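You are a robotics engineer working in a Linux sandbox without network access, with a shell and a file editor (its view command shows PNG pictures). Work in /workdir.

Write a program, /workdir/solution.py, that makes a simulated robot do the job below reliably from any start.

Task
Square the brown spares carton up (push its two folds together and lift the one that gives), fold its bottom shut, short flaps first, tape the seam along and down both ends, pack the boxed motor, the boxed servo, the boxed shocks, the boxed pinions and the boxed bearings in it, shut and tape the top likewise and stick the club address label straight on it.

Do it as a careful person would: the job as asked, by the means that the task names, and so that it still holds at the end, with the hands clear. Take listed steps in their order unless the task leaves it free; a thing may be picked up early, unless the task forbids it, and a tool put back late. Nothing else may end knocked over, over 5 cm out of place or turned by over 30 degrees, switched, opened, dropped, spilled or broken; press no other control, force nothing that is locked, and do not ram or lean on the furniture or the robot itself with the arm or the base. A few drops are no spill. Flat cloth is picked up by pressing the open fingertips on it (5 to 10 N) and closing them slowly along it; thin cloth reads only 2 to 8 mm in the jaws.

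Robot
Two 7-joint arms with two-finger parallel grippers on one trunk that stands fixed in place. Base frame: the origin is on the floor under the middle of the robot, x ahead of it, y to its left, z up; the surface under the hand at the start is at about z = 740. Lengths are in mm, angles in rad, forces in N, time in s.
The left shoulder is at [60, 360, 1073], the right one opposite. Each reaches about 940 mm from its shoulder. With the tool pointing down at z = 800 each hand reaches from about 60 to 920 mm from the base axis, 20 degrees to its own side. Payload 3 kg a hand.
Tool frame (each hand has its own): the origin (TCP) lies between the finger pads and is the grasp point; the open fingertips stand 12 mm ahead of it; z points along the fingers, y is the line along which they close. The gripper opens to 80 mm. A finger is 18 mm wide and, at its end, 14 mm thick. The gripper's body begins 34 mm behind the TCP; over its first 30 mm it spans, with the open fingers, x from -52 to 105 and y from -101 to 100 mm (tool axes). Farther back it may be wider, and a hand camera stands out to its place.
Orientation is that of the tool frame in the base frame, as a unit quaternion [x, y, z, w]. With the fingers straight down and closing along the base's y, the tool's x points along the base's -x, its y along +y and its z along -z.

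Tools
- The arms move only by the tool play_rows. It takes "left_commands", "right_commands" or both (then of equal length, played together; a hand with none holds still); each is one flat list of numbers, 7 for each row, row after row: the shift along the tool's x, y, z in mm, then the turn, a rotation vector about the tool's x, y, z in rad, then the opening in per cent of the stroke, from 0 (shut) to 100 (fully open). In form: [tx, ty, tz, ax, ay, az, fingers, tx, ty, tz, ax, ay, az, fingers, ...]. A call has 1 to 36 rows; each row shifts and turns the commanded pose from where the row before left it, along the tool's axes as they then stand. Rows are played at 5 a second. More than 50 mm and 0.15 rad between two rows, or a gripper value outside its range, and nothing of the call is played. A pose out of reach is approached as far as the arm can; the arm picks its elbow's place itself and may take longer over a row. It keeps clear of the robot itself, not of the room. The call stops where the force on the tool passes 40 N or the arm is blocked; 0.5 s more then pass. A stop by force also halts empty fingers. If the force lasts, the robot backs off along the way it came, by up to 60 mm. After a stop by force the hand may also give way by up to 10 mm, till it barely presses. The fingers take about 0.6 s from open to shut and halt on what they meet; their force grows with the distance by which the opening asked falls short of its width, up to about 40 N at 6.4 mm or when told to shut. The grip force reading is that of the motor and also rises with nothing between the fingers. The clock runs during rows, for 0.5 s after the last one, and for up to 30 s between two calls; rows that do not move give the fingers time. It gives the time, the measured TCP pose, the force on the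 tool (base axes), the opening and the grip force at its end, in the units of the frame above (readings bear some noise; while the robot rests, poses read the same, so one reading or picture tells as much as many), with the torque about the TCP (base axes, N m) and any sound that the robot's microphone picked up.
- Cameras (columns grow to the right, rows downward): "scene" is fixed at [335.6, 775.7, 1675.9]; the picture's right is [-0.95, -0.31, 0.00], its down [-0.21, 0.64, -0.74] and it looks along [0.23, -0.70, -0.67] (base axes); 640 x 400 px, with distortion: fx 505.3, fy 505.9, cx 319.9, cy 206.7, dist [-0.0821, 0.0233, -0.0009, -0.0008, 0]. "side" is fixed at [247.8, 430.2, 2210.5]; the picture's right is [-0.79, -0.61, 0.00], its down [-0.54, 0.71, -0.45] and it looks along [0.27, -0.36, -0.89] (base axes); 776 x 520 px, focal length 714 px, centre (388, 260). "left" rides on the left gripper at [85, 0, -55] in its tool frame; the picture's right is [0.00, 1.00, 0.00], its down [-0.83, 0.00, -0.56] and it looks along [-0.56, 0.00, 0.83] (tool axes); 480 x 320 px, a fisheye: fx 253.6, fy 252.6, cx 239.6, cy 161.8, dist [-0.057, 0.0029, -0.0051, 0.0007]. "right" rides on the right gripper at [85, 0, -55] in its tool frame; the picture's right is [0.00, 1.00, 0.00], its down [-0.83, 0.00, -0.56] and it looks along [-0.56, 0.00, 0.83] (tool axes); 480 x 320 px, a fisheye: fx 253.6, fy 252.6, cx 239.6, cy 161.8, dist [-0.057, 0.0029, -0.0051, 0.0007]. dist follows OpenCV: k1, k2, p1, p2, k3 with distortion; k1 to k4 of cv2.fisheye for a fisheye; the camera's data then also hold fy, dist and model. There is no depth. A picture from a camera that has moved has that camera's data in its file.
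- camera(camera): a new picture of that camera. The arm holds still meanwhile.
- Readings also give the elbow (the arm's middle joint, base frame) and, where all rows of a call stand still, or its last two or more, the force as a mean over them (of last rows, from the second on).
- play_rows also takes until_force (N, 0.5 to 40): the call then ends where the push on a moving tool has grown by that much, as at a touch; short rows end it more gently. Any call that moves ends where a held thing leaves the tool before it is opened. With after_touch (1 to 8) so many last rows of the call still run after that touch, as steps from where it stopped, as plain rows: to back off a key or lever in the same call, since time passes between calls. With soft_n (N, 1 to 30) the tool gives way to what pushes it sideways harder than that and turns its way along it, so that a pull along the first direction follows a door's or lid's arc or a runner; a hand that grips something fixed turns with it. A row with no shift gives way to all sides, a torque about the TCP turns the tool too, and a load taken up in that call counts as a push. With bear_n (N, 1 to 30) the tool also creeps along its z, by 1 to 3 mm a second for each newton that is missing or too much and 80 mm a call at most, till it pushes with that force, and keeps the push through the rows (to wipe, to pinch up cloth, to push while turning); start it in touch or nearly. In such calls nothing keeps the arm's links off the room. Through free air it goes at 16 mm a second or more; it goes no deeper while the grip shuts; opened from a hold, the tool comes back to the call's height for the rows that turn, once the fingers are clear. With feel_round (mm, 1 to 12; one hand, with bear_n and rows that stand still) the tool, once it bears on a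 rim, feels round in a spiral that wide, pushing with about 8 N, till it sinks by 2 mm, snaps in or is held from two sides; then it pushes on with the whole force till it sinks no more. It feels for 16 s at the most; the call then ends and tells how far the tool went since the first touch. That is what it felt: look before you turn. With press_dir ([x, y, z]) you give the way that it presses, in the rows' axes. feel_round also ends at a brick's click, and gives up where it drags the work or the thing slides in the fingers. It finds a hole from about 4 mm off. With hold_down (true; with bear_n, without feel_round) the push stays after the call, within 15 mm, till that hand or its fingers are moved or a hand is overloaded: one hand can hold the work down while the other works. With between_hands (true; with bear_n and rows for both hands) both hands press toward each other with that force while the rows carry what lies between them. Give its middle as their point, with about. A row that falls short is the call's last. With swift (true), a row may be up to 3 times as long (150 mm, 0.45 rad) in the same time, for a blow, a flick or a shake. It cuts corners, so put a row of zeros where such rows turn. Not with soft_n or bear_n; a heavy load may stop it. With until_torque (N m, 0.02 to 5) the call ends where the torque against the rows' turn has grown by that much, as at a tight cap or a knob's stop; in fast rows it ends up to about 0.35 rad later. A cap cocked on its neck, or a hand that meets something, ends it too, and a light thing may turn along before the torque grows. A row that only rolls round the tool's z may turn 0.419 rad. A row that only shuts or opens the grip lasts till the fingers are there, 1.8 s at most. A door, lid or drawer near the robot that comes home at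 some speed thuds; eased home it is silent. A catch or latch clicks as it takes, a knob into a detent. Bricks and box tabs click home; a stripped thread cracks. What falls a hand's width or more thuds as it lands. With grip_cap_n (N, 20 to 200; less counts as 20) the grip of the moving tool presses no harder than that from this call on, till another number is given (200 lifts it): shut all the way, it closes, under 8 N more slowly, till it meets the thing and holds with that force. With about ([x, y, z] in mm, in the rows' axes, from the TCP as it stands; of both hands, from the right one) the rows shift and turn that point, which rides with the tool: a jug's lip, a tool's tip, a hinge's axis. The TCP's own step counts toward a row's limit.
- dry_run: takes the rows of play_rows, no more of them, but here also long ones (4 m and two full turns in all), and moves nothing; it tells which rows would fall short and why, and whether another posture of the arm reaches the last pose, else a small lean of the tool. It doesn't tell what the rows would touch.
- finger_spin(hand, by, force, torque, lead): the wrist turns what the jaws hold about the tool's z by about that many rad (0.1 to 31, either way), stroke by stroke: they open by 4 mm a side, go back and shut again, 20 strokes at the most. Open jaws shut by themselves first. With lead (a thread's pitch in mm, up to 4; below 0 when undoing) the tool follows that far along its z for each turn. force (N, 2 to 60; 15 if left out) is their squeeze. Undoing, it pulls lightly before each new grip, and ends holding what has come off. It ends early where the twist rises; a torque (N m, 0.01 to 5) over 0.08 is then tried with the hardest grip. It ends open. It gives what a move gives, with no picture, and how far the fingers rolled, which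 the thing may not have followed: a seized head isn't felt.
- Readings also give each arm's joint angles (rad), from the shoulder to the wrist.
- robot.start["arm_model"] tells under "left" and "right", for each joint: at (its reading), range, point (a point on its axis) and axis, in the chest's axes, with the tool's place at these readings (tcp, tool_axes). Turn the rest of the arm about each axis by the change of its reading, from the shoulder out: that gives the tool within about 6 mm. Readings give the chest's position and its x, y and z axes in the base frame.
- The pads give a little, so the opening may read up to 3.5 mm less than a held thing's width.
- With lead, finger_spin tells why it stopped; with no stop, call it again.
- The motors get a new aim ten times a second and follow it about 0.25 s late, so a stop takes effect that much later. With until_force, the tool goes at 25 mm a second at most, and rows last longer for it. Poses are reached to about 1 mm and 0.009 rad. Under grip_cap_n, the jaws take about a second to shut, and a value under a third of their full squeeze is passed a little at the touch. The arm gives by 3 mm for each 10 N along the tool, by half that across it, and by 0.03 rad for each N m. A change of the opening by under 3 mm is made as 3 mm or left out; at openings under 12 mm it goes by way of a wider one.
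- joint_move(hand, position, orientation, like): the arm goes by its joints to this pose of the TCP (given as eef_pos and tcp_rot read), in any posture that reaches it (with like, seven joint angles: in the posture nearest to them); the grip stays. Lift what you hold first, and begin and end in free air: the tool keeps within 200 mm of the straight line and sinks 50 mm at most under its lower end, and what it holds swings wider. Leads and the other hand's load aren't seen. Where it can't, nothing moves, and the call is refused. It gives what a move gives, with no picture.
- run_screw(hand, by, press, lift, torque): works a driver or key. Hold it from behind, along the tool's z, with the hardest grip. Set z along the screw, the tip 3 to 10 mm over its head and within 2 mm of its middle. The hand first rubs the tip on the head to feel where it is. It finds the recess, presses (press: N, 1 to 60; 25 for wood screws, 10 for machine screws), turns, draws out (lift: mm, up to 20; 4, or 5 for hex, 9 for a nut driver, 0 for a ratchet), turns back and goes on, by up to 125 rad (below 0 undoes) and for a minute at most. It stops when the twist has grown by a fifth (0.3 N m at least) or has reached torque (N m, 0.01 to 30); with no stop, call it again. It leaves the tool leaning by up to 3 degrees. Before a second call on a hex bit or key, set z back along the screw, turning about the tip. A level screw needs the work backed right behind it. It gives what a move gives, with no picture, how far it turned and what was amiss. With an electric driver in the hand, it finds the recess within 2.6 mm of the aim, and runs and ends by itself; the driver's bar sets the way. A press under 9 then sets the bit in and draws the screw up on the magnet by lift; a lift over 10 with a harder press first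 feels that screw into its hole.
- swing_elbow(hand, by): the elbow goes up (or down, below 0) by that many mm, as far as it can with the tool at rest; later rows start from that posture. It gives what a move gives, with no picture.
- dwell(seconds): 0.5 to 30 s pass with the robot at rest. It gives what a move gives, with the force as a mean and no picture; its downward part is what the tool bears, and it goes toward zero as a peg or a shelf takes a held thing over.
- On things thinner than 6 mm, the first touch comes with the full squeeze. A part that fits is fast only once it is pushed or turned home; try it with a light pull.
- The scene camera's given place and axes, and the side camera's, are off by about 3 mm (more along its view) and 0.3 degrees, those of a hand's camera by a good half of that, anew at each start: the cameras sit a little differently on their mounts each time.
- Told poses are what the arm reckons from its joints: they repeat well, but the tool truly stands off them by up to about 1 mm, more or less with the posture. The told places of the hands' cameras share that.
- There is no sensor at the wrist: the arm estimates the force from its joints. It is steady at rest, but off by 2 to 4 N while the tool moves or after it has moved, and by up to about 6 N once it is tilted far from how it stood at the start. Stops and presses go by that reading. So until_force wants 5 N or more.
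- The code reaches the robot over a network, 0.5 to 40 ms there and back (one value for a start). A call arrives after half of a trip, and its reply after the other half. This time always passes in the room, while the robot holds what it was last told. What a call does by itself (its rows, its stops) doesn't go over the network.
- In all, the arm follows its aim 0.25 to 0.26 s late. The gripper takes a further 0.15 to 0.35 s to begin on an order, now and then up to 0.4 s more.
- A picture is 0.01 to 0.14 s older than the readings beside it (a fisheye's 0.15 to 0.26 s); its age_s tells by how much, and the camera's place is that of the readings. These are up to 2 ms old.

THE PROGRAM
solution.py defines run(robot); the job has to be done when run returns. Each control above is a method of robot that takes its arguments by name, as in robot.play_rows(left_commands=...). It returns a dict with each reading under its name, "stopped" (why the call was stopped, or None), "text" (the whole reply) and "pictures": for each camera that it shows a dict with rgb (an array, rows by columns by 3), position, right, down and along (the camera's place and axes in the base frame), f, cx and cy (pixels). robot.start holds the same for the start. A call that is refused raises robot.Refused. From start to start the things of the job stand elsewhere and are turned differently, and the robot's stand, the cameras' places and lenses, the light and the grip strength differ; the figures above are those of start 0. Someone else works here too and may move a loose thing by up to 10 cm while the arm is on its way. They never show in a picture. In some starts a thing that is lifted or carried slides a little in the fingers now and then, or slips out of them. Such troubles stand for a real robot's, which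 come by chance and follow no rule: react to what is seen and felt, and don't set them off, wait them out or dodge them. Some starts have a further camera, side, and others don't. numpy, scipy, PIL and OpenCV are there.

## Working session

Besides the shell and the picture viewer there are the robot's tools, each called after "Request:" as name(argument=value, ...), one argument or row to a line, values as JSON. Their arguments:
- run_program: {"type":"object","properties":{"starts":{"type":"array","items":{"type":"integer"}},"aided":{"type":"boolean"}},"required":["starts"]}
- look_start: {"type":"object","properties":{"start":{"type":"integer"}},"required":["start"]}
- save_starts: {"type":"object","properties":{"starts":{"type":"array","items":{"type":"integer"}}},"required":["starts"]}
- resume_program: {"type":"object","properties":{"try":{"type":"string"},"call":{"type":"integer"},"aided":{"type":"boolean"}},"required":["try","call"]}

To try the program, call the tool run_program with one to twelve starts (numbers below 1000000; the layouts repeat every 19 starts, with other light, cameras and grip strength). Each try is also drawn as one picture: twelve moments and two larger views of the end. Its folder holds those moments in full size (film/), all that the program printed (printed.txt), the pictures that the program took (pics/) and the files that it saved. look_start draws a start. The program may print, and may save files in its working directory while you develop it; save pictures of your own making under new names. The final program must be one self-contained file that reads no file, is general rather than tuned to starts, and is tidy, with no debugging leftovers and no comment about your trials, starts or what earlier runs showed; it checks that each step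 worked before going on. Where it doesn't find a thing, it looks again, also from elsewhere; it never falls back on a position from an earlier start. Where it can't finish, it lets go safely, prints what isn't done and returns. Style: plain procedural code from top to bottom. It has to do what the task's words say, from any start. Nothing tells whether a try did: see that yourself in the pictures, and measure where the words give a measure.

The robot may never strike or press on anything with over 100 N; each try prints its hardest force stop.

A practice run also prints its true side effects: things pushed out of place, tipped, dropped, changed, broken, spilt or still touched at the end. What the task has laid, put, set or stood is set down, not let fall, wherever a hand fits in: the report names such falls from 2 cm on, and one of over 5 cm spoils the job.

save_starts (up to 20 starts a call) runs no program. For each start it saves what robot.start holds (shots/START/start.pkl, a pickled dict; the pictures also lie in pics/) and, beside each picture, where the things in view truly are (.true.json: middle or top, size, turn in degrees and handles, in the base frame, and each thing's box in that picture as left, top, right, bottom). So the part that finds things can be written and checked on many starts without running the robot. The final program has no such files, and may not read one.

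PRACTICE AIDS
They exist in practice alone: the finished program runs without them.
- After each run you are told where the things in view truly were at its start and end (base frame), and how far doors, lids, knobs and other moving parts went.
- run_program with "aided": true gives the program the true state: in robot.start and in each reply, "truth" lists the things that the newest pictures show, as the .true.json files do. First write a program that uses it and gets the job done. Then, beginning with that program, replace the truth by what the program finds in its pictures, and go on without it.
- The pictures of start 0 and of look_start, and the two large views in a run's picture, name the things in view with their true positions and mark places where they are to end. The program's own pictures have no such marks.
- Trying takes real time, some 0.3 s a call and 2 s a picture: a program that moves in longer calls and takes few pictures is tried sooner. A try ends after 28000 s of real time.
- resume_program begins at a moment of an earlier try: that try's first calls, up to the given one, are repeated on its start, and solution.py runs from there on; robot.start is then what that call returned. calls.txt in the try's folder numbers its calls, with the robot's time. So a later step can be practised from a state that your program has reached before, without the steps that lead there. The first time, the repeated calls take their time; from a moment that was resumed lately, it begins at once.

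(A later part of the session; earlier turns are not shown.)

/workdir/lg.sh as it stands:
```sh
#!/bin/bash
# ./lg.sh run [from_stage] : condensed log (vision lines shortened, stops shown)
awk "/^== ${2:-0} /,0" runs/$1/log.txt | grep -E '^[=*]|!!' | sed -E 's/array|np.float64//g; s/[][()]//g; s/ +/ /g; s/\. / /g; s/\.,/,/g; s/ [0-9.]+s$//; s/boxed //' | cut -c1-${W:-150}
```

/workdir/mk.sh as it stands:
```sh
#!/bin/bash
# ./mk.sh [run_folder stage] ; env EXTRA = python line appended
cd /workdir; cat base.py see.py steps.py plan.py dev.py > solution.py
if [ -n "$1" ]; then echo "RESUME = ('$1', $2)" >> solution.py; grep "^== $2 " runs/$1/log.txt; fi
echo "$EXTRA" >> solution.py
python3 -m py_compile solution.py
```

```bash
cd /workdir && cat steps.py
```

```text
# Working the carton

def pusher(hinge, out, lean, reach, up):
    """Fingertips `reach` outside a hinge and `up` above it, the hand leaning outward."""
    R = tool(-Z * cos(lean) - out * sin(lean), out)
    return at(hinge + reach * out + up * Z, R, [0, 0, 12])


def on_flap(hinge, out, lean, angle, radius, face=1):
    """Fingertips on a flap that is folded inward by `angle`; face 1 is its outside, -1 its inside."""
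    if face > 0 and angle + lean < 0:
        # The flap leans out farther than the fingers do, so its edge rests against their sides.
        past = FLAP - radius
        return pusher(hinge, out, lean, -FLAP * sin(angle) - past * sin(lean) + 11 * cos(lean),
                      FLAP * cos(angle) - past * cos(lean) - 11 * sin(lean))
    off = face * (2 + 9 * abs(cos(angle + lean)))
    return pusher(hinge, out, lean, -radius * sin(angle) + off * cos(angle), radius * cos(angle) + off * sin(angle))


def both(make, outs, rows, **options):
    return move(*[[make(out, *row) for row in rows] for out in outs], **options)


def around(top, left, right):
    """Both hands high on their own sides of the carton, at these headings from it."""
    travel(pusher(top, heading(left), 12, 230, 190), pusher(top, heading(right), 12, 230, 190))


def by_the_ends(top, swing):
    """Both hands high beside the carton's ends. With its elbow swung out, the right arm passes the left hand."""
    around(top, 135, -45)
    posture('right', aim('right'), [0.2 - swing / 2, 0.55, swing - 0.1, 1.3, 0.2 - swing / 2, 1.5, -2.2])


def squeeze(left, right, across, speed):
    """Close both hands on the carton along a line, and make sure that they feel it between them."""
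    before = (force('left') - force('right')) @ across
    move(left, right, speed=speed)
    if (force('left') - force('right')) @ across - before < 8:
        raise Missed('the carton is not between the hands')


def reach_down(hand, p, R):
    if go(hand, (p, R), speed=25, until_force=12):
        raise Missed('something is under the fingers')


def drag(hand, p, R, shift, press):
    """Set shut fingers on a thing, press and slide it along the table."""
    reach_down(hand, p + 14 * Z, R)
    if not go(hand, (p - 10 * Z, R), speed=8, until_force=6):
        raise Missed('the fingers have not met what they are to slide')
    go(hand, [shifted(hand, -press * Z), shifted(hand, shift - press * Z)], speed=40)
    go(hand, shifted(hand, 20 * Z), speed=50)


def slide_flat(centre, turn, goal):
    """Press on the flat carton with both hands, slide it to the goal and turn it there."""
    poses = lambda shift, share, up: [pusher(centre + (goal - centre) * shift, heading(SIDE[hand] * 90 + turn * (share - 0.5)), 12, 75, up)
                                      for hand in HANDS]
    S['grip'].update(left=20, right=20)
    travel(*poses(0, 0, 200))
    move(*poses(0, 0, 20), speed=150)
    move(*poses(0, 0, -3), speed=30)
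    move(*zip(*[poses(1, share, -3) for share in np.linspace(0, 1, 9)]), speed=70, spin=0.4)
    move(*poses(1, 1, 15), speed=40)


def square_up(centre, u):
    """Push the folds together and lift the one toward u, which gives; bend the tube past square, since it springs back."""
    base = (centre - 70 * u) * [1, 1, 0] + TABLE * Z
    corner = [-9, 0, 12]

    def stay(t):
        lean = np.interp(t, [40, 75], [2, 24])
        inward = np.interp(t, [0, 15, 35, 70, 82, 90, 100], [6, 6, 1, -3, -3, -18, -45])
        return at(base + (inward - 100) * u + (1.5 + 16 * sin(lean)) * Z, tool(-Z * cos(lean) + u * sin(lean), -u), corner)

    def give(t, up=0):
        inward = np.interp(t, [0, 15, 35, 80], [6, 6, 2, 0])
        sink = np.interp(t, [0, 30, 70, 81, 98, 112, 130], [-0.5, 0, 3, 11, 11, 5, 3])
        fold = base + 100 * u + 4.5 * Z + (140 - sink) * (cos(t) * u + sin(t) * Z)
        return at(fold - inward * u + up * Z, tool(-Z * cos(10) - u * sin(10), u), corner)

    beside = lambda up: [(p + side * 13 * u + up * Z, R) for side, (p, R) in ((-1, stay(2)), (1, give(2)))]
    S['grip'].update(left=48, right=48)
    around(base + 100 * Z, 90, -90)
    move(*beside(90))
    move(*beside(0), speed=100)
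    squeeze(stay(2), give(2), -u, 15)
    for angles, speed in ((range(2, 21, 2), 20), (range(20, 101, 2), 45)):
        move([stay(t) for t in angles], [give(t) for t in angles], speed=speed)
    move(left=[shifted('left', 60 * Z - 20 * u), shifted('left', 120 * Z - 120 * u)], speed=120)
    move(right=[give(t) for t in range(100, 133, 2)], speed=60)
    wait(20)
    move(right=[give(t) for t in range(132, 119, -2)], speed=60)
    move(right=[give(t, 0.3 * (120 - t)) for t in range(120, 89, -2)], speed=40)
    move(right=shifted('right', 40 * Z), speed=60)


def roll_over(middle, across, half, end, rolls, tilts, lifts):
    """Squeeze the carton between both hands, `across` leading to the left one, lift it and roll it about that line."""
    def poses(share, inward, up):
        x = rot(across, np.interp(share, [0, 1], rolls)) @ Z
        tilt = np.interp(share, np.linspace(0, 1, len(tilts)), tilts)
        centre = middle + (end - middle) * share + up * Z + 12 * sin(tilt) * x
        reach = half - inward + 12 * cos(tilt) + 9 * abs(sin(tilt))
        return [(centre + SIDE[hand] * reach * across, tool(-SIDE[hand] * across * cos(tilt) - x * sin(tilt), x)) for hand in HANDS]

    S['grip'].update(left=50, right=50)
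    travel(*poses(0, -55, 190))
    move(*poses(0, -31, 0), speed=130)
    squeeze(*poses(0, 5, 0), across, 30)
    move(*poses(0, 5, lifts[0]), speed=50)
    move(*zip(*[poses(share, 5, np.interp(share, [0, 0.3, 0.6, 1], lifts)) for share in np.linspace(0, 1, 19)]), speed=80, spin=0.5)
    move(*poses(1, 5, 0), speed=25)
    move(*poses(1, -20, 0), speed=50)
    move(*poses(1, -65, 90))


def turn_carton(top, a, end):
    """Pinch the far long flap and draw the standing carton round till its seam points ahead."""
    by = np.degrees(np.arctan2(a[1], -a[0]))

    def grip(share, up):
        along = rot(Z, by * share) @ a
        return top + (end - top) * share + 72 * np.cross(along, Z) + (54 + up) * Z, tool(-Z, along)

    S['grip'].update(left=40)
    travel(left=grip(0, 60))
    move(left=grip(0, 0), speed=100)
    jaws(left=0)
    if width('left') < 1:
        raise Missed('no flap is in the fingers')
    move(left=[grip(share, 1) for share in np.linspace(0, 1, 13)], speed=80, spin=0.5)
    jaws(left=40)
    move(left=grip(1, 60))


def spread(rim, out, half, opening, most, seconds):
    """Bend two opposite flaps outward, the left hand's one toward `out`."""
    outs, inner = (out, -out), 28 if half < 80 else 16
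    free = lambda o, reach, up: pusher(rim + half * o, o, inner if reach < 0 else 15, reach, up)
    flap = lambda o, angle: on_flap(rim + half * o, o, np.interp(angle, [-70, -15], [10, inner]), angle, 55, -1)
    S['grip'].update(left=opening, right=opening)
    travel(*[free(o, -25, 100) for o in outs])
    both(free, outs, [(-25, 50)], speed=80)
    both(flap, outs, [(t,) for t in range(-15, -most - 1, -10)], speed=60)
    wait(seconds)
    both(flap, outs, [(t,) for t in range(10 - most, -24, 10)], speed=80)
    both(free, outs, [(5, 110)], speed=120)


def spread_short(top, a):
    by_the_ends(top, 0.8)
    spread(top - 4 * Z, -a, 102, 60, 85, 8)
    lift_hands()
    by_the_ends(top, 0)


def fold_short(top, a):
    """Fold both short flaps well past level, since they spring back."""
    outs = (-a, a)
    free = lambda o, reach, up: pusher(top + 102 * o - 4 * Z, o, 3 if reach else 18, reach, up)
    flap = lambda o, angle: on_flap(top + 102 * o - 4 * Z, o, np.interp(angle, [-70, 0, 70, 100, 150], [3, 8, 22, 22, 17]), angle,
                                    np.interp(angle, [0, 70, 130], [52, 42, 36]))
    S['grip'].update(left=60, right=60)
    by_the_ends(top, 0.8)
    travel(*[free(o, 86, 95) for o in outs])
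    both(free, outs, [(86, 6)], speed=100)
    both(flap, outs, [(t,) for t in range(-70, 91, 10)], speed=60)
    both(flap, outs, [(t,) for t in range(90, 151, 10)], speed=40)
    wait(12)
    both(flap, outs, [(t,) for t in range(150, 49, -10)], speed=50)
    both(free, outs, [(0, 110)], speed=120)
    by_the_ends(top, 0)


def fold_long(top, b, loaded):
    """Flaps that are spread wide are scooped up from below; that would lift the empty carton, whose flaps get a level push."""
    outs, lean = (b, -b), 30 if loaded else 12
    free = lambda o, reach, up: pusher(top + 72 * o, o, lean, reach, up)
    flap = lambda o, angle: on_flap(top + 72 * o, o, np.interp(angle, [0, 60], [lean, 35]), angle, 43)
    S['grip'].update(left=80, right=80)
    travel(*[free(o, 100 if loaded else 78, 110) for o in outs])
    if loaded:
        both(free, outs, [(95, -25)], speed=100)
        both(flap, outs, [(t,) for t in range(-88, 0, 8)], speed=60)
    else:
        both(free, outs, [(78, 32)], speed=100)
        both(free, outs, [(30, 38)], speed=60)
    both(flap, outs, [(t,) for t in range(0, 93, 4)], speed=50)
    wait(10)
    both(flap, outs, [(t,) for t in range(90, 19, -10)], speed=60)
    both(free, outs, [(20, 110)], speed=120)


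# Taping. The gun's x runs from its handle to its nose, and its z is up as it lies on the table.

GUN_GRIP = np.array([-35.0, -18.0, 2.0]), tool([-sin(15), 0, -cos(15)], -X)
ROLLER = np.array([141.5, -51.0, 0.0])


def gun_pose(point, a, lean):
    """The hand's pose that has the roller's middle at a point and the handle leaning back against a."""
    gx, gy = a * sin(lean) - Z * cos(lean), a * cos(lean) + Z * sin(lean)
    G = np.column_stack([gx, gy, np.cross(gx, gy)])
    return point + G @ (GUN_GRIP[0] - ROLLER), G @ GUN_GRIP[1]


def gun_raised(centre, yaw, share):
    """The hand's pose with the gun turned that share of the way to upright, its nose drawn back along the table."""
    nose, flat = np.array([141.5, -51.0, -27.0]), rot(Z, yaw)
    upright = gun_pose(Z, X, 0)[1] @ GUN_GRIP[1].T
    G = between((Z, flat), (Z, upright), share)[1]
    spot = np.array([*centre[:2], 767.0]) + flat @ (nose + 3 * X) + [-330 * share, 80 * share, 12 * np.hypot(*G[2, :2]) + min(30 * share, 1.5)]
    return spot + G @ (GUN_GRIP[0] - nose), G @ GUN_GRIP[1]


def gun_carried(centre):
    return gun_pose(np.array([centre[0] - 90, centre[1] + 70, 830]), X, 0)


def take_gun(centre, yaw):
    """Grip the handle hard against the roll, and stand the gun on its nose so that its weight cannot twist it in the jaws."""
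    p, R = gun_raised(centre, yaw, 0)
    behind = p - 13 * heading(yaw)
    S['grip'].update(right=44)
    travel(right=(behind + 200 * Z, R))
    move(right=(behind + 45 * Z, R), speed=150)
    reach_down('right', behind, R)
    move(right=(p, R), speed=40)
    grasp('right', 17, 30, lambda: put_gun(centre, yaw))
    move(right=[gun_raised(centre, yaw, share) for share in np.linspace(0, 0.6, 13)], speed=100, spin=0.4)
    move(right=gun_carried(centre), speed=150)


def put_gun(centre, yaw):
    """Take the gun back round the side of the carton and lay it down."""
    move(right=shifted('right', min(0, S['carton'][0][1] - 140 - aim('right')[0][1]) * Y), speed=150)
    travel(right=gun_carried(centre))
    move(right=gun_raised(centre, yaw, 0.6), speed=120)
    move(right=[gun_raised(centre, yaw, share) for share in np.linspace(0.6, 0, 13)], speed=100, spin=0.4)
    let_go('right', 44)
    move(right=shifted('right', -8 * heading(yaw)), speed=60)
    move(right=shifted('right', 200 * Z))


def hang_gun(centre, facing):
    """Lift the gun by its handle's end, so that it swings in the jaws and hangs. Tip its nose ahead and lay it down hub up."""
    (p, R), nose, upright = aim('right'), centre + [30, -18, -29], tool(-Z, facing * X)
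    raised = lambda angle: (nose + rot(Y, angle) @ [-285, 0, 29], rot(Y, -np.interp(angle, [35, 80], [0, 52])) @ upright)
    out = (p - [60, -360, 0]) * [1, 1, 0]
    high = p * [1, 1, 0] + 1140 * Z - out * max(0, 1 - 735 / norm(out))
    move(right=[(high, R), (high + (nose - high) * Y, R)], speed=110)
    travel(right=(nose + [-70, 0, 400], upright), speed=150)
    S['read'] = S['robot'].swing_elbow(hand='right', by=300)
    move(right=[(raised(80)[0] + 40 * Z, raised(80)[1]), raised(80)], speed=100, spin=0.5)
    move(right=[raised(angle) for angle in range(75, 34, -5)] + [(centre + [-135, -18, 0], upright)], speed=80, spin=0.5)
    let_go('right', 44)
    move(right=shifted('right', 200 * Z))


def until_rip(roller, steps):
    """Step the roller on until tape is heard to come off the roll, and tell at which step that was."""
    for step in steps:
        S['heard'] = []
        move(right=roller(*step), speed=40)
        if 'rip' in S['heard']:
            return step
    raise Missed('the tape does not take on an end wall')


def along_wall(wall, start, way, press):
    """Press the roller on an end wall until the tape takes, and roll on until two more lengths of it have come off."""
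    _, press = until_rip(wall, [(start + 3 * (-1) ** k, press + 1.5 * k) for k in range(9)])
    depth = start
    for _ in range(2):
        depth, _ = until_rip(wall, [(d, press + 1.2 + abs(d - start) / 25) for d in depth + way * np.arange(4, 36, 4)])
    return depth, press


def hold_shut(top, a):
    """Press both long flaps down at the near end; the fingers close as they sink, so as not to jam on steep flaps."""
    across = lambda up: pusher(top - 78 * a, -a, 20, 0, up)
    S['grip'].update(left=80)
    travel(left=across(100))
    free = force('left')[2]
    for opening, up in ((80, 46), (64, 35), (52, 21), (52, -3)):
        S['grip'].update(left=opening)
        move(left=across(up), speed=50)
    if force('left')[2] - free < 5:
        raise Missed('the flaps are not under the hand')


def tape(top, a):
    """Roll the tape up the far wall, along the seam and down the near wall, while the left hand holds the flaps down."""
    b, face = np.cross(Z, a), top + 2 * Z
    roller = lambda along, up, lean: gun_pose(face + along * a + up * Z, a, lean)
    far = lambda depth, press: roller(116 - press, -depth, -42)
    near = lambda depth, press: roller(press - 116, -depth, 75)
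    beside = lambda reach, up: pusher(top + 58 * b, b, 40, reach, up)
    p, R = roller(136, -30, -30)
    travel(right=(p - 140 * b, R))
    move(right=[(p, R), far(47, -9)], speed=110)
    _, press = along_wall(far, 46, -1, -1.5)
    move(right=far(6, press + 2.5), speed=20)
    S['heard'] = []
    move(right=[roller(104 + 14 * cos(t), 14 * sin(t), t * 0.52 - 42) for t in range(0, 91, 15)] + [roller(92, 16, 5)], speed=60)
    free, up = force('right')[2], 14.0
    for _ in range(8):
        move(right=roller(90, up, 5), speed=20)
        push = force('right')[2] - free
        up -= np.clip((9 - push) / 2.4, -3, 2.5)
        if push > 5:
            break
    move(right=roller(25, up, 5), speed=40)
    move(left=shifted('left', 25 * Z), speed=60)
    move(left=shifted('left', 50 * Z + 120 * b - 20 * a))
    S['grip'].update(left=60)
    travel(left=beside(30, 60))
    move(left=[beside(0, 25), beside(0, -1)], speed=40)
    move(right=roller(-98, up, 5), speed=40)
    if 'snap' in S['heard']:
        raise Missed('the tape has torn')
    radius = up + 3.5
    move(right=[roller(-104 - radius * sin(t), radius * cos(t), 5 + t * 0.77) for t in range(0, 91, 15)], speed=80)
    depth, press = along_wall(near, 7, 1, 17 - radius)
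    move(right=near(depth, press - 7), speed=40)
    move(right=[roller(-105 - radius, -60, 50), roller(-102 - radius, -60, 45)], speed=60)
    move(right=[roller(-102 - radius, -60, 35), roller(-102 - radius, -44, 38)], speed=25)
    move(right=[roller(-145, -40, 38), roller(-150, -20, 20)], speed=120)
    move(left=shifted('left', 25 * Z), speed=60)
    move(left=shifted('left', 60 * Z + 100 * b))


# Labelling. As on the carton's instruction sheet, the label lies lengthwise and to one side of the seam.

LABEL_ASIDE = 28


def by_label(middle, along, depth, up):
    """The fingertips so far in from the label's free end, the hand sloping down toward it."""
    return at(middle + (depth - 57) * along + up * Z, tool(along * cos(45) - Z * sin(45), np.cross(Z, along)), [0, 0, 12])


def peel_label(middle, along):
    """Pinch the end of the label that stands out over its feeder and peel it off."""
    tips = lambda depth, up: by_label(middle, along, depth, up)
    S['grip'].update(left=40)
    travel(left=tips(-40, 150))
    move(left=[tips(-25, 0), tips(19, 0)], speed=80)
    S['grip'].update(left=16)
    move(left=tips(19, 9), speed=8)
    jaws(left=0)
    move(left=[tips(19, 18), tips(15, 40), tips(10, 80)], speed=30)
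    move(left=tips(-20, 180), speed=80)


def stick_label(top, yaw):
    """Set the label's far edge down, lower it flat, hold it with the other hand while letting go, and dab it down."""
    a, b = heading(yaw), heading(yaw + 90)
    spot = top + LABEL_ASIDE * b + 2.5 * Z
    R = tool(a * cos(45) - Z * sin(45), b)
    held = lambda angle, up: at(spot + 57 * a + 94 * (Z * sin(angle) - a * cos(angle)) + up * Z, R, [0, 0, 12])
    press = lambda along, up: pusher(spot + along * a, a, 28, 0, up + 4)
    S['grip'].update(right=40)
    travel(left=held(56, 60), speed=120)
    move(left=[held(angle, 0) for angle in np.linspace(56, 9, 13)], speed=30)
    travel(right=pusher(spot + 120 * a - 120 * b, heading(yaw - 45), 15, 0, 120))
    travel(right=press(44, 40))
    move(right=press(44, -3), speed=30)
    S['grip'].update(left=14)
    move(left=shifted('left', 5 * Z + 4 * a), speed=10)
    jaws(left=14)
    move(left=shifted('left', 5 * Z - 40 * a), speed=20)
    move(left=shifted('left', 60 * Z - 80 * a), speed=80)
    for along in (22, 0, -22, -44):
        move(right=[shifted('right', 12 * Z), press(along, 9)], speed=80)
        move(right=press(along, -4), speed=30)
    move(right=press(-44, 60), speed=60)
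```

```bash
cd /workdir && cat dev.py; cat sl.sh; cat tl.sh
```

```text
import pickle, sys, os, json, time
RESUME = None
OVERRIDE = False
STOP = 99
PATCH = {}
LATE = 0
def log(*a):
    with open('log.txt', 'a') as f: f.write(' '.join(str(x) for x in a) + '\n')
T = {}
def brief(r):
    out = []
    for t in r.get('truth', []):
        T[t['name']] = t; n = t['name']
        if n.startswith('brown spares carton'):
            n = n[20:]
            if 'now' in t: out.append(''.join(w[0] for w in n.replace('back', 'K').split()) + '=%d' % round(t['now']))
            elif not n: out.append('C%s y%d t%d' % ([int(x) for x in t['centre']], t['yaw'], t['tilt']))
    return ' '.join(o for o in sorted(out) if not o.endswith('f=0') and not o.startswith(('Kw', 'lw'))).replace(', ', ',')
class Counting:
    def __init__(s, robot): s.r, s.n, s.start, s.Refused = robot, 0, robot.start, robot.Refused; brief(robot.start)
    def __getattr__(s, k):
        def f(**a):
            s.n += 1; r = getattr(s.r, k)(**a); b = brief(r)
            fr = sys._getframe(1)
            while fr.f_code.co_name in ('play', 'move', 'go', 'travel', 'both', 'jaws', 'grasp', 'let_go', 'reach_down', 'wait', '<listcomp>', 'photos'): fr = fr.f_back
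            if k == 'camera':
                pickle.dump(({a: b for a, b in r['pictures'][a['camera']].items()}, dict(T)), open('pic%04d_%s.pkl' % (s.n, a['camera']), 'wb'))
            else:
                odd = [l[:330] for l in r['text'].split('\n') if l and not l.startswith(('clock', 'left_', 'right_', 'chest', 'left joints', 'right joints', 'stops so far'))]
                if k == 'dwell': odd = [l for l in odd if l.startswith('heard')]
                if 'out of reach' in r['text']: log('   q', r['left_joint angles'], r['left_elbow'], r['right_joint angles'], r['right_elbow'])
                I = lambda v: ','.join('%d' % round(x) for x in v)
                log(' %d %s:%d L%s w%.1f R%s w%.1f %s %s' % (s.n, fr.f_code.co_name, fr.f_lineno - fr.f_code.co_firstlineno, I(r['left_wrist_force']), r['left_gripper_width'],
                    I(r['right_wrist_force']), r['right_gripper_width'], b, ('!! ' if any(not l.startswith('heard') for l in odd) else '') + '|'.join(odd)))
            return r
        return f
def true_carton():
    c = T.get('brown spares carton')
    if not c: return None
    p, yaw = np.array(c['centre'], float), c['yaw']
    w = T.get('brown spares carton right wall', {}).get('now', 90)
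    if p[2] < 760: return p * [1, 1, 0] + 70 * cos(w) * heading(yaw) + (FLAT if w < 30 else TUBE) * Z, yaw
    return p * [1, 1, 0] + 72 * (1 if cos(yaw) + 0.5 * -sin(yaw) > 0 else -1) * heading(yaw + 90) + 70 * cos(w) * heading(yaw) + (ON_FLAPS if p[2] > 830 else UPRIGHT) * Z, yaw
_fit_carton, _find_box, _find_gun, _find_label, _attempt = fit_carton, find_box, find_gun, find_label, attempt
def fit_carton(views, candidates, near, span, yaws):
    t0 = time.time(); top, yaw, score, state = _fit_carton(views, candidates, near, span, yaws); t = true_carton()
    pickle.dump((candidates, near, span, yaws, t), open('fit%04d.pkl' % S['robot'].n, 'wb'))
    log('* carton', np.round(top), round(yaw, 1), round(score, 2), state, 'err', t and (np.round(top - t[0]), round(wrap(yaw - t[1], 180), 1)), '%.1fs' % (time.time() - t0))
    if candidates[0][1] == 90: log('* tape share', [round(float(share(v, 'tape', top + 3 * Z, yaw, 190, 30)), 2) for v in views])
    if OVERRIDE and t and span < 200 and (np.linalg.norm(top - t[0]) > 12 or score <= 0.15 or abs(wrap(yaw - t[1], 180)) > 4):
        side = 'bottom' if t[0][2] == ON_FLAPS else 'top'
        now = lambda *ws: np.mean([T.get('brown spares carton %s %s flap' % (w, side), {'now': 0})['now'] for w in ws])
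        state = min(candidates, key=lambda c: abs(c[0] - t[0][2]) * 9 + abs(c[1] - now('front', 'back')) + abs(c[2] - now('left', 'right')))
        log('* OVERRIDE', state)
        return t[0], np.mean(yaws) + wrap(t[1] - np.mean(yaws), 180), 0.5, state
    return top, yaw, score, state
def logged(f, name):
    def g(views, *a):
        r = f(views, *a); n = name or 'boxed ' + a[0]; t = T.get(n)
        log('*', n, None if r[0] is None else np.round(r[0][:2]), round(r[1]), round(r[2], 2), r[3:], 'err', t and r[0] is not None and (np.round(r[0] - t['centre'])[:2], round(wrap(r[1] - t['yaw'], 90))))
        return r
    return g
find_box, find_gun, find_label = logged(_find_box, None), logged(_find_gun, 'red tape gun'), logged(_find_label, 'club address label')
def attempt(act, *arguments):
    def f(*a):
        try: act(*a)
        except Missed as e: log('* MISSED', act.__name__, str(e)[:100]); raise
    return _attempt(f, *arguments)
_hover = hover
def hover(looked, hand, p, R, opening):
    n = sys._getframe(1).f_locals.get('name') or sys._getframe(2).f_locals.get('name', 'gun')
    log('* hover', sys._getframe(1).f_code.co_name, hand, np.round(p), 'tilt', round(np.degrees(np.arccos(-R[2, 2]))), 'cam', round(np.degrees(np.arctan2(R[1, 0], R[0, 0]))), 'clash', clashes(p, R, opening, n))
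    _hover(looked, hand, p, R, opening)
_gun_at_hand = gun_at_hand
LOOKS = [99]
def gun_at_hand():
    LOOKS[0] -= 1
    if LOOKS[0] < 0: raise Failed('enough')
    return _gun_at_hand()
DROPS = []
_play = play
def play(dense, **options):
    fr = sys._getframe(1)
    while fr.f_code.co_name in ('play', 'move', 'go', 'travel', 'both', 'jaws', 'grasp', 'let_go', 'reach_down', 'wait', '<listcomp>', 'photos'): fr = fr.f_back
    if DROPS and DROPS[0][0] == '%s:%d' % (fr.f_code.co_name, fr.f_lineno - fr.f_code.co_firstlineno):
        where, part = DROPS.pop(0); dense = {h: p[:max(1, round(part * len(p)))] for h, p in dense.items()}
        _play(dense); log('* DROP', where, part, np.round(aim('right')[0])); S['grip']['right'] = 50; _play({'right': [aim('right')] * 2}); wait(1)
        raise Missed('emulated drop')
    return _play(dense, **options)
def staged(k, name, step):
    def f():
        if RESUME and k < RESUME[1] or k >= STOP: return
        if RESUME and k == RESUME[1]:
            D = pickle.load(open('/workdir/runs/%s/state%d.pkl' % RESUME, 'rb')); S['robot'].n = D.pop('n')
            for key in ('views', 'close'):
                if key in D: D[key] = [develop(v) for v in D[key]]
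            T.update(D.pop('T')); S.update(D); S.update(PATCH)
            if 'home' not in S and 'gun' in S: S['home'] = S['gun'][0]
            if LATE: S['robot'].n = LATE; begin(S['robot']); S['grip'].update({h: 0 for h in HANDS if width(h) < 30})
        D = {a: b for a, b in S.items() if a not in ('robot', 'read', 'held')}; D['n'] = S['robot'].n; D['T'] = T
        for key in ('views', 'close'):
            if key in D: D[key] = [{a: b for a, b in v.items() if a == 'rgb' or np.ndim(b) < 2} for v in D[key]]
        pickle.dump(D, open('state%d.pkl' % k, 'wb')); log('== %d %s call %d  %s' % (k, name, S['robot'].n, time.strftime('%H:%M:%S')))
        try: step()
        except Exception as e: log('* FAILED', repr(e)[:150]); raise
    return f
STEPS = [(name, staged(k, name, step)) for k, (name, step) in enumerate(STEPS)]
_run = run
def run(robot): _run(Counting(robot))
#!/bin/bash
# short condensed log
W=${W:-230} ./lg.sh $1 $2 | sed -E 's/ C[-0-9,]+ y-?[0-9]+ t[0-9]+//; s/left hand out of reach, approached as far as the arm can/LOOR/; s/right hand out of reach, approached as far as the arm can/ROOR/; s/ [A-Za-z]+=-?[0-9]+//g; s/the force on the tool changed by as much.*/touch/; s/the force on the tool passed its limit at/FORCE/; s/the readings are from.*//' | grep -v 'by_the_ends:5\|put:6.*touch' | cut -c1-${C:-130}
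#!/bin/bash
# tape log: run stage
awk "/^== $2 /,/^== $(($2+1)) /" runs/$1/log.txt | grep -E 'until_rip|tape:|MISSED|along_wall' | sed -E 's/^ [0-9]+ //; s/ L[^ ]+ w[^ ]+ R([^ ]+) w[^ ]+/ \1/; s/ C\[.*(heard:)/ \1/; s/ C\[.*$//; s/until_rip:4/u/; s/tape://; s/heard://; s/, /,/g; s/ [A-Za-z]+=-?[0-9]+//g' | awk '{ if ($1=="*") printf "MISS\n   "; else if ($1=="u") printf "u%s%s", ($3?"["$2"]":""), ($3?$3" ":""); else if ($3) printf "%s:%s ", $1, $3; else if ($1==13||$1==15) printf "|" }'; echo
```

```bash
cd /workdir && ./mk.sh && tail -3 solution.py && mkdir -p old/v085 && cp base.py see.py steps.py plan.py dev.py old/v085/
```

```text
_run = run
def run(robot): _run(Counting(robot))
```

Request:
run_program(
  starts=[123,128,124,126,114,116,119,120,121,125,130,132],
  aided=true,
)

```text
start 123: the program ran to its end; ended at 1301 s after 685 calls; force stops 1, the hardest at 40 N; side effects: caddy was pushed out of place; picture: runs/086_start123/film.png
truly, at the start (base frame, mm): brown spares carton middle [613.0, -239.0, 742.0], turned -145.0 degrees; boxed motor middle [610.0, 8.0, 760.0], turned -67.0 degrees; brown spares carton inside top [588.0, -203.0, 813.0], turned -145.0 degrees; boxed servo middle [677.0, 86.0, 753.0], turned -75.0 degrees; boxed shocks middle [428.0, 19.0, 751.0], turned -86.0 degrees; boxed pinions middle [787.0, -48.0, 750.0], turned 72.0 degrees; boxed bearings middle [703.0, -5.0, 752.0], turned 173.0 degrees; club address label middle [849.0, 87.0, 815.0], turned -89.0 degrees; blue battery strap middle [648.0, 155.0, 747.0], turned 0.0 degrees; long stick pack middle [628.0, 219.0, 752.0], turned 0.0 degrees; brown spares carton back wall middle [498.0, -319.0, 751.0], turned to 178.0 degrees (shut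 90.0, open 0.0); rear left buggy wheel middle [583.0, 315.0, 802.0], turned to -0.0 degrees (shut 0.0, open 360.0); red finned motor clamp middle [782.0, 157.0, 757.0], turned -90.0 degrees; brown spares carton back top flap middle [547.0, -390.0, 751.0], turned to 0.0 degrees (shut 90.0, open 0.0); silver buggy motor middle [762.0, 221.0, 758.0], turned 0.0 degrees; brown spares carton right wall middle [473.0, -336.0, 744.0], turned to 2.0 degrees (shut 90.0, open 0.0)
truly, at the end (base frame, mm): brown spares carton middle [542.0, -252.0, 861.0], turned 3.0 degrees; boxed motor middle [471.0, 329.0, 760.0], turned -135.0 degrees; brown spares carton inside top [539.0, -181.0, 906.0], turned 3.0 degrees; boxed servo middle [411.0, 479.0, 753.0], turned -135.0 degrees; boxed shocks middle [511.0, 240.0, 751.0], turned 0.0 degrees; boxed pinions middle [718.0, 59.0, 750.0], turned 90.0 degrees; boxed bearings middle [461.0, 419.0, 752.0], turned 135.0 degrees; club address label middle [849.0, 87.0, 815.0], turned -89.0 degrees; brown spares carton front bottom flap middle [541.0, -217.0, 912.0], turned to 90.3 degrees (shut 90.0, open 0.0); brown spares carton back bottom flap middle [541.0, -144.0, 912.0], turned to 90.3 degrees (shut 90.0, open 0.0); brown spares carton back wall middle [539.0, -109.0, 861.0], turned to 91.8 degrees (shut 90.0, open 0.0); brown spares carton left bottom flap middle [475.0, -185.0, 908.0], turned to 90.0 degrees (shut 90.0, open 0.0); brown spares carton left wall middle [439.0, -185.0, 861.0], turned to 88.2 degrees (shut 90.0, open 0.0); rear left buggy wheel middle [583.0, 315.0, 802.0], turned to -0.0 degrees (shut 0.0, open 360.0); brown spares carton right bottom flap middle [607.0, -176.0, 908.0], turned to 90.0 degrees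 (shut 90.0, open 0.0); red tape gun middle [644.0, -473.0, 769.0], turned -1.0 degrees
truly, parts that move: brown spares carton back wall turns from 90 (shut) to 0 (open) degrees: 178 at the start, 46.4 to 178 on the way, 91.8 at the end; rear left buggy wheel turns from 0 (shut) to 360 (open) degrees: -0 at the start, -0 to -0 on the way, -0 at the end; brown spares carton back top flap turns from 90 (shut) to 0 (open) degrees: 0 at the start, -0.1 to 1.8 on the way, 0.7 at the end; brown spares carton right wall turns from 90 (shut) to 0 (open) degrees: 2 at the start, 2 to 133.6 on the way, 88.2 at the end; brown spares carton right top flap turns from 90 (shut) to 0 (open) degrees: -0 at the start, -0 to 0.1 on the way, 0.1 at the end; brown spares carton left bottom flap turns from 90 (shut) to 0 (open) degrees: 0 at the start, 0 to 144.2 on the way, 90 at the end; brown spares carton left wall turns from 90 (shut) to 0 (open) degrees: 2 at the start, 2 to 122.7 on the way, 88.2 at the end; brown spares carton front bottom flap turns from 90 (shut) to 0 (open) degrees: 0 at the start, -93.8 to 90.4 on the way, 90.3 at the end
Stopped: the tape does not hold. Not done: tape the bottom, turn the carton over, open the top flaps, pack the boxes, fold the top, tape the top, stick the label on.

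start 128: the program ran to its end; ended at 1243 s after 653 calls; force stops 0; side effects: boxed motor was let fall 3 cm into its place; boxed servo was let fall 4 cm into its place; boxed shocks was let fall 2 cm into its place; picture: runs/086_start128/film.png
truly, at the start (base frame, mm): brown spares carton middle [596.0, -179.0, 742.0], turned -102.0 degrees; boxed motor middle [651.0, 68.0, 760.0], turned 166.0 degrees; brown spares carton inside top [552.0, -170.0, 813.0], turned -102.0 degrees; boxed servo middle [446.0, -32.0, 753.0], turned -113.0 degrees; boxed shocks middle [681.0, -21.0, 751.0], turned 115.0 degrees; boxed pinions middle [583.0, -11.0, 750.0], turned -76.0 degrees; boxed bearings middle [759.0, -114.0, 752.0], turned 88.0 degrees; club address label middle [806.0, 46.0, 815.0], turned -87.0 degrees; blue battery strap middle [598.0, 155.0, 747.0], turned 0.0 degrees; long stick pack middle [578.0, 219.0, 752.0], turned 0.0 degrees; rear left buggy wheel middle [533.0, 315.0, 802.0], turned to -0.0 degrees (shut 0.0, open 360.0); red finned motor clamp middle [732.0, 157.0, 757.0], turned -90.0 degrees; silver buggy motor middle [712.0, 221.0, 758.0], turned 0.0 degrees; rear right buggy wheel middle [707.0, 315.0, 802.0], turned to -0.0 degrees (shut 0.0, open 360.0); brown spares carton left bottom flap middle [521.0, -133.0, 748.0], turned to 0.0 degrees (shut 90.0, open 0.0); brown spares carton back top flap middle [652.0, -333.0, 751.0], turned to 0.0 degrees (shut 90.0, open 0.0)
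truly, at the end (base frame, mm): brown spares carton middle [550.0, -239.0, 792.0], turned 177.0 degrees; boxed motor middle [552.0, -204.0, 765.0], turned -92.0 degrees; brown spares carton inside top [554.0, -167.0, 748.0], turned 177.0 degrees; boxed servo middle [551.0, -150.0, 756.0], turned -93.0 degrees; boxed shocks middle [550.0, -152.0, 780.0], turned 87.0 degrees; boxed pinions middle [549.0, -203.0, 795.0], turned -3.0 degrees; boxed bearings middle [551.0, -150.0, 803.0], turned -3.0 degrees; club address label middle [555.0, -139.0, 845.0], turned -93.0 degrees; rear left buggy wheel middle [533.0, 315.0, 802.0], turned to -0.0 degrees (shut 0.0, open 360.0); brown spares carton back top flap middle [553.0, -131.0, 843.0], turned to 90.2 degrees (shut 90.0, open 0.0); long stick pack middle [578.0, 219.0, 752.0], turned 0.0 degrees; brown spares carton front top flap middle [552.0, -203.0, 843.0], turned to 90.2 degrees (shut 90.0, open 0.0); blue battery strap middle [598.0, 155.0, 747.0], turned 0.0 degrees; red tape gun middle [627.0, -492.0, 769.0], turned 1.0 degrees; yellow capped oil middle [586.0, -632.0, 791.0], turned -90.0 degrees; brown spares carton back wall middle [555.0, -95.0, 792.0], turned to 91.5 degrees (shut 90.0, open 0.0)
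truly, parts that move: rear left buggy wheel turns from 0 (shut) to 360 (open) degrees: -0 at the start, -0 to -0 on the way, -0 at the end; rear right buggy wheel turns from 0 (shut) to 360 (open) degrees: -0 at the start, -0 to -0 on the way, -0 at the end; brown spares carton left bottom flap turns from 90 (shut) to 0 (open) degrees: 0 at the start, 0 to 146.7 on the way, 89.7 at the end; brown spares carton back top flap turns from 90 (shut) to 0 (open) degrees: 0 at the start, -120.9 to 90.4 on the way, 90.2 at the end; brown spares carton back wall turns from 90 (shut) to 0 (open) degrees: 178 at the start, 46.6 to 178 on the way, 91.5 at the end; brown spares carton right top flap turns from 90 (shut) to 0 (open) degrees: -0 at the start, -83.6 to 148 on the way, 89.9 at the end; brown spares carton right wall turns from 90 (shut) to 0 (open) degrees: 2 at the start, 2 to 133.4 on the way, 88.5 at the end; brown spares carton back bottom flap turns from 90 (shut) to 0 (open) degrees: 0 at the start, -94.7 to 90.3 on the way, 90 at the end

start 124: the program ran to its end; ended at 1338 s after 739 calls; force stops 0; side effects: boxed servo was let fall 4 cm into its place; boxed shocks was let fall 2 cm into its place; picture: runs/086_start124/film.png
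truly, at the start (base frame, mm): brown spares carton middle [553.0, -124.0, 742.0], turned -63.0 degrees; boxed motor middle [727.0, 60.0, 760.0], turned 171.0 degrees; brown spares carton inside top [514.0, -144.0, 813.0], turned -63.0 degrees; boxed servo middle [440.0, 106.0, 753.0], turned -46.0 degrees; boxed shocks middle [598.0, 118.0, 751.0], turned 62.0 degrees; boxed pinions middle [520.0, 60.0, 750.0], turned 74.0 degrees; boxed bearings middle [832.0, -16.0, 752.0], turned 159.0 degrees; club address label middle [824.0, 118.0, 815.0], turned -69.0 degrees; rear left buggy wheel middle [533.0, 365.0, 802.0], turned to -0.0 degrees (shut 0.0, open 360.0); long stick pack middle [578.0, 269.0, 752.0], turned 0.0 degrees; blue battery strap middle [598.0, 205.0, 747.0], turned 0.0 degrees; brown spares carton back bottom flap middle [541.0, -288.0, 751.0], turned to 0.0 degrees (shut 90.0, open 0.0); brown spares carton back wall middle [618.0, -248.0, 751.0], turned to 178.0 degrees (shut 90.0, open 0.0); red tape gun middle [614.0, -438.0, 769.0], turned 10.0 degrees; silver buggy motor middle [712.0, 271.0, 758.0], turned 0.0 degrees; rear right buggy wheel middle [707.0, 365.0, 802.0], turned to -0.0 degrees (shut 0.0, open 360.0)
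truly, at the end (base frame, mm): brown spares carton middle [582.0, -186.0, 792.0], turned -180.0 degrees; boxed motor middle [581.0, -151.0, 765.0], turned 90.0 degrees; brown spares carton inside top [581.0, -114.0, 748.0], turned -180.0 degrees; boxed servo middle [579.0, -98.0, 756.0], turned -90.0 degrees; boxed shocks middle [578.0, -95.0, 780.0], turned 90.0 degrees; boxed pinions middle [581.0, -149.0, 795.0], turned 2.0 degrees; boxed bearings middle [579.0, -98.0, 803.0], turned 0.0 degrees; club address label middle [580.0, -83.0, 845.0], turned -90.0 degrees; rear left buggy wheel middle [533.0, 365.0, 802.0], turned to -0.0 degrees (shut 0.0, open 360.0); red tape gun middle [609.0, -400.0, 769.0], turned 11.0 degrees; long stick pack middle [578.0, 269.0, 752.0], turned 0.0 degrees; blue battery strap middle [598.0, 205.0, 747.0], turned 0.0 degrees; brown spares carton back top flap middle [577.0, -78.0, 843.0], turned to 90.3 degrees (shut 90.0, open 0.0); yellow capped oil middle [586.0, -582.0, 791.0], turned -90.0 degrees; brown spares carton front top flap middle [581.0, -150.0, 843.0], turned to 90.3 degrees (shut 90.0, open 0.0); brown spares carton back wall middle [577.0, -42.0, 792.0], turned to 91.8 degrees (shut 90.0, open 0.0)
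truly, parts that move: rear left buggy wheel turns from 0 (shut) to 360 (open) degrees: -0 at the start, -0 to -0 on the way, -0 at the end; brown spares carton back bottom flap turns from 90 (shut) to 0 (open) degrees: 0 at the start, -92.9 to 90.4 on the way, 90 at the end; brown spares carton back wall turns from 90 (shut) to 0 (open) degrees: 178 at the start, 46.4 to 178 on the way, 91.8 at the end; rear right buggy wheel turns from 0 (shut) to 360 (open) degrees: -0 at the start, -0 to -0 on the way, -0 at the end; brown spares carton front bottom flap turns from 90 (shut) to 0 (open) degrees: 0 at the start, -93.9 to 90.4 on the way, 90 at the end; brown spares carton left top flap turns from 90 (shut) to 0 (open) degrees: 0 at the start, -83.6 to 148.7 on the way, 89.9 at the end; brown spares carton front top flap turns from 90 (shut) to 0 (open) degrees: 0 at the start, -122.9 to 90.4 on the way, 90.3 at the end; brown spares carton back top flap turns from 90 (shut) to 0 (open) degrees: 0 at the start, -121.8 to 90.4 on the way, 90.3 at the end

start 126: the program ran to its end; ended at 821 s after 407 calls; force stops 0; side effects: none; picture: runs/086_start126/film.png
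truly, at the start (base frame, mm): brown spares carton middle [681.0, -140.0, 742.0], turned -108.0 degrees; boxed motor middle [520.0, 135.0, 760.0], turned 173.0 degrees; brown spares carton inside top [638.0, -126.0, 814.0], turned -108.0 degrees; boxed servo middle [515.0, 45.0, 753.0], turned -65.0 degrees; boxed shocks middle [425.0, 120.0, 751.0], turned 14.0 degrees; boxed pinions middle [621.0, 33.0, 750.0], turned -18.0 degrees; boxed bearings middle [711.0, 79.0, 752.0], turned 127.0 degrees; club address label middle [825.0, 138.0, 815.0], turned -87.0 degrees; rear left buggy wheel middle [533.0, 365.0, 802.0], turned to -0.0 degrees (shut 0.0, open 360.0); rear right buggy wheel middle [707.0, 365.0, 802.0], turned to -0.0 degrees (shut 0.0, open 360.0); long stick pack middle [578.0, 269.0, 752.0], turned 0.0 degrees; blue battery strap middle [598.0, 205.0, 747.0], turned 0.0 degrees; silver buggy motor middle [712.0, 271.0, 758.0], turned 0.0 degrees; red finned motor clamp middle [732.0, 207.0, 757.0], turned -90.0 degrees; buggy chassis middle [620.0, 504.0, 816.0], turned -90.0 degrees; brown spares carton back wall middle [638.0, -273.0, 751.0], turned to 178.0 degrees (shut 90.0, open 0.0)
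truly, at the end (base frame, mm): brown spares carton middle [571.0, -156.0, 861.0], turned 18.0 degrees; boxed motor middle [414.0, 488.0, 760.0], turned -90.0 degrees; brown spares carton inside top [549.0, -88.0, 906.0], turned 18.0 degrees; boxed servo middle [382.0, 410.0, 753.0], turned 45.0 degrees; boxed shocks middle [387.0, 318.0, 751.0], turned 1.0 degrees; boxed pinions middle [430.0, 248.0, 750.0], turned 135.0 degrees; boxed bearings middle [362.0, 208.0, 752.0], turned -90.0 degrees; club address label middle [825.0, 138.0, 815.0], turned -87.0 degrees; brown spares carton back bottom flap middle [541.0, -52.0, 912.0], turned to 90.3 degrees (shut 90.0, open 0.0); brown spares carton back wall middle [531.0, -18.0, 861.0], turned to 91.5 degrees (shut 90.0, open 0.0); brown spares carton right bottom flap middle [614.0, -66.0, 908.0], turned to 90.0 degrees (shut 90.0, open 0.0); brown spares carton left bottom flap middle [488.0, -108.0, 908.0], turned to 90.0 degrees (shut 90.0, open 0.0); brown spares carton front bottom flap middle [560.0, -122.0, 912.0], turned to 90.3 degrees (shut 90.0, open 0.0); rear left buggy wheel middle [533.0, 365.0, 802.0], turned to -0.0 degrees (shut 0.0, open 360.0); red tape gun middle [620.0, -408.0, 769.0], turned 0.0 degrees; brown spares carton right wall middle [648.0, -56.0, 861.0], turned to 88.5 degrees (shut 90.0, open 0.0)
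truly, parts that move: rear left buggy wheel turns from 0 (shut) to 360 (open) degrees: -0 at the start, -0 to -0 on the way, -0 at the end; rear right buggy wheel turns from 0 (shut) to 360 (open) degrees: -0 at the start, -0 to -0 on the way, -0 at the end; brown spares carton back wall turns from 90 (shut) to 0 (open) degrees: 178 at the start, 47 to 178 on the way, 91.5 at the end; brown spares carton back bottom flap turns from 90 (shut) to 0 (open) degrees: 0 at the start, -94 to 90.3 on the way, 90.3 at the end; brown spares carton right wall turns from 90 (shut) to 0 (open) degrees: 2 at the start, 2 to 133 on the way, 88.5 at the end; brown spares carton right bottom flap turns from 90 (shut) to 0 (open) degrees: -0 at the start, -0 to 146.8 on the way, 90 at the end; brown spares carton left bottom flap turns from 90 (shut) to 0 (open) degrees: 0 at the start, 0 to 145.7 on the way, 90 at the end; brown spares carton left wall turns from 90 (shut) to 0 (open) degrees: 2 at the start, 2 to 133 on the way, 88.5 at the end
Stopped: out of reach. Not done: tape the bottom, turn the carton over, open the top flaps, pack the boxes, fold the top, tape the top, stick the label on.

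start 114: the program ran to its end; ended at 1144 s after 611 calls; force stops 1, the hardest at 40 N; side effects: club label is still touched; boxed motor was let fall 2 cm into its place; boxed servo was let fall 3 cm into its place; boxed shocks was let fall 2 cm into its place; picture: runs/086_start114/film.png
truly, at the start (base frame, mm): brown spares carton middle [579.0, -102.0, 742.0], turned -98.0 degrees; boxed motor middle [764.0, 146.0, 760.0], turned 52.0 degrees; brown spares carton inside top [535.0, -96.0, 813.0], turned -98.0 degrees; boxed servo middle [583.0, 72.0, 753.0], turned -121.0 degrees; boxed shocks middle [799.0, -30.0, 751.0], turned -124.0 degrees; boxed pinions middle [690.0, 37.0, 750.0], turned 177.0 degrees; boxed bearings middle [499.0, 125.0, 752.0], turned -94.0 degrees; club address label middle [870.0, 178.0, 815.0], turned -86.0 degrees; rear left buggy wheel middle [583.0, 415.0, 802.0], turned to -0.0 degrees (shut 0.0, open 360.0); long stick pack middle [628.0, 319.0, 752.0], turned 0.0 degrees; blue battery strap middle [648.0, 255.0, 747.0], turned 0.0 degrees; rear right buggy wheel middle [757.0, 415.0, 802.0], turned to -0.0 degrees (shut 0.0, open 360.0); silver buggy motor middle [762.0, 321.0, 758.0], turned 0.0 degrees; red finned motor clamp middle [782.0, 257.0, 757.0], turned -90.0 degrees; brown spares carton back bottom flap middle [475.0, -229.0, 751.0], turned to 0.0 degrees (shut 90.0, open 0.0); brown spares carton back wall middle [560.0, -241.0, 751.0], turned to 178.0 degrees (shut 90.0, open 0.0)
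truly, at the end (base frame, mm): brown spares carton middle [556.0, -146.0, 792.0], turned 179.0 degrees; boxed motor middle [555.0, -113.0, 765.0], turned -90.0 degrees; brown spares carton inside top [558.0, -74.0, 748.0], turned 179.0 degrees; boxed servo middle [558.0, -57.0, 756.0], turned -91.0 degrees; boxed shocks middle [557.0, -59.0, 780.0], turned 89.0 degrees; boxed pinions middle [556.0, -115.0, 795.0], turned 179.0 degrees; boxed bearings middle [558.0, -57.0, 803.0], turned 179.0 degrees; club address label middle [454.0, 182.0, 1029.0], turned -45.0 degrees; brown spares carton back top flap middle [556.0, -38.0, 843.0], turned to 90.3 degrees (shut 90.0, open 0.0); brown spares carton front top flap middle [557.0, -110.0, 843.0], turned to 90.3 degrees (shut 90.0, open 0.0); brown spares carton back wall middle [557.0, -2.0, 792.0], turned to 91.0 degrees (shut 90.0, open 0.0); brown spares carton right top flap middle [490.0, -72.0, 839.0], turned to 90.0 degrees (shut 90.0, open 0.0); yellow capped oil middle [636.0, -532.0, 791.0], turned -90.0 degrees; long stick pack middle [628.0, 319.0, 752.0], turned 0.0 degrees; blue battery strap middle [648.0, 255.0, 747.0], turned 0.0 degrees; orange towel middle [407.0, -559.0, 760.0], its own corners [[422.0, -567.0, 743.0], [497.0, -494.0, 743.0], [444.0, -485.0, 775.0], [430.0, -713.0, 759.0]], 29% lying open
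truly, parts that move: rear left buggy wheel turns from 0 (shut) to 360 (open) degrees: -0 at the start, -0 to -0 on the way, -0 at the end; rear right buggy wheel turns from 0 (shut) to 360 (open) degrees: -0 at the start, -0 to -0 on the way, -0 at the end; brown spares carton back bottom flap turns from 90 (shut) to 0 (open) degrees: 0 at the start, -92.8 to 90.4 on the way, 90 at the end; brown spares carton back wall turns from 90 (shut) to 0 (open) degrees: 178 at the start, 46.5 to 178 on the way, 91 at the end; brown spares carton right bottom flap turns from 90 (shut) to 0 (open) degrees: -0 at the start, -0 to 145.9 on the way, 89.7 at the end; brown spares carton left top flap turns from 90 (shut) to 0 (open) degrees: 0 at the start, -84.8 to 148.6 on the way, 90 at the end; brown spares carton left wall turns from 90 (shut) to 0 (open) degrees: 2 at the start, 2 to 122.8 on the way, 89 at the end; brown spares carton front top flap turns from 90 (shut) to 0 (open) degrees: 0 at the start, -119.6 to 90.4 on the way, 90.3 at the end
Stopped: the label is not on its feeder. Not done: stick the label on.

start 116: the program ran to its end; ended at 1053 s after 520 calls; force stops 1, the hardest at 40 N; side effects: club label is still touched; boxed motor was let fall 2 cm into its place; boxed servo was let fall 3 cm into its place; boxed shocks was let fall 2 cm into its place; picture: runs/086_start116/film.png
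truly, at the start (base frame, mm): brown spares carton middle [655.0, -77.0, 742.0], turned -65.0 degrees; boxed motor middle [528.0, 184.0, 760.0], turned -124.0 degrees; brown spares carton inside top [614.0, -96.0, 813.0], turned -65.0 degrees; boxed servo middle [663.0, 194.0, 753.0], turned -178.0 degrees; boxed shocks middle [735.0, 174.0, 751.0], turned 165.0 degrees; boxed pinions middle [642.0, 82.0, 750.0], turned -119.0 degrees; boxed bearings middle [776.0, 84.0, 752.0], turned -52.0 degrees; club address label middle [853.0, 205.0, 815.0], turned -99.0 degrees; rear left buggy wheel middle [583.0, 415.0, 802.0], turned to -0.0 degrees (shut 0.0, open 360.0); brown spares carton front bottom flap middle [576.0, -113.0, 742.0], turned to 0.0 degrees (shut 90.0, open 0.0); brown spares carton left bottom flap middle [567.0, -84.0, 748.0], turned to 0.0 degrees (shut 90.0, open 0.0); brown spares carton back bottom flap middle [635.0, -240.0, 751.0], turned to 0.0 degrees (shut 90.0, open 0.0); brown spares carton right bottom flap middle [651.0, -266.0, 744.0], turned to -0.0 degrees (shut 90.0, open 0.0); long stick pack middle [628.0, 319.0, 752.0], turned 0.0 degrees; rear right buggy wheel middle [757.0, 415.0, 802.0], turned to -0.0 degrees (shut 0.0, open 360.0); blue battery strap middle [648.0, 255.0, 747.0], turned 0.0 degrees
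truly, at the end (base frame, mm): brown spares carton middle [556.0, -154.0, 792.0], turned 176.0 degrees; boxed motor middle [558.0, -125.0, 765.0], turned -94.0 degrees; brown spares carton inside top [561.0, -82.0, 748.0], turned 176.0 degrees; boxed servo middle [561.0, -73.0, 756.0], turned -94.0 degrees; boxed shocks middle [563.0, -56.0, 780.0], turned 85.0 degrees; boxed pinions middle [558.0, -126.0, 795.0], turned 176.0 degrees; boxed bearings middle [563.0, -70.0, 803.0], turned 175.0 degrees; club address label middle [454.0, 180.0, 1022.0], turned -45.0 degrees; brown spares carton front top flap middle [559.0, -118.0, 843.0], turned to 90.3 degrees (shut 90.0, open 0.0); rear left buggy wheel middle [583.0, 415.0, 802.0], turned to -0.0 degrees (shut 0.0, open 360.0); brown spares carton back top flap middle [561.0, -46.0, 843.0], turned to 90.3 degrees (shut 90.0, open 0.0); brown spares carton back wall middle [564.0, -10.0, 792.0], turned to 91.3 degrees (shut 90.0, open 0.0); long stick pack middle [628.0, 319.0, 752.0], turned 0.0 degrees; yellow capped oil middle [636.0, -532.0, 791.0], turned -90.0 degrees; brown spares carton right top flap middle [494.0, -76.0, 839.0], turned to 90.0 degrees (shut 90.0, open 0.0); blue battery strap middle [648.0, 255.0, 747.0], turned 0.0 degrees
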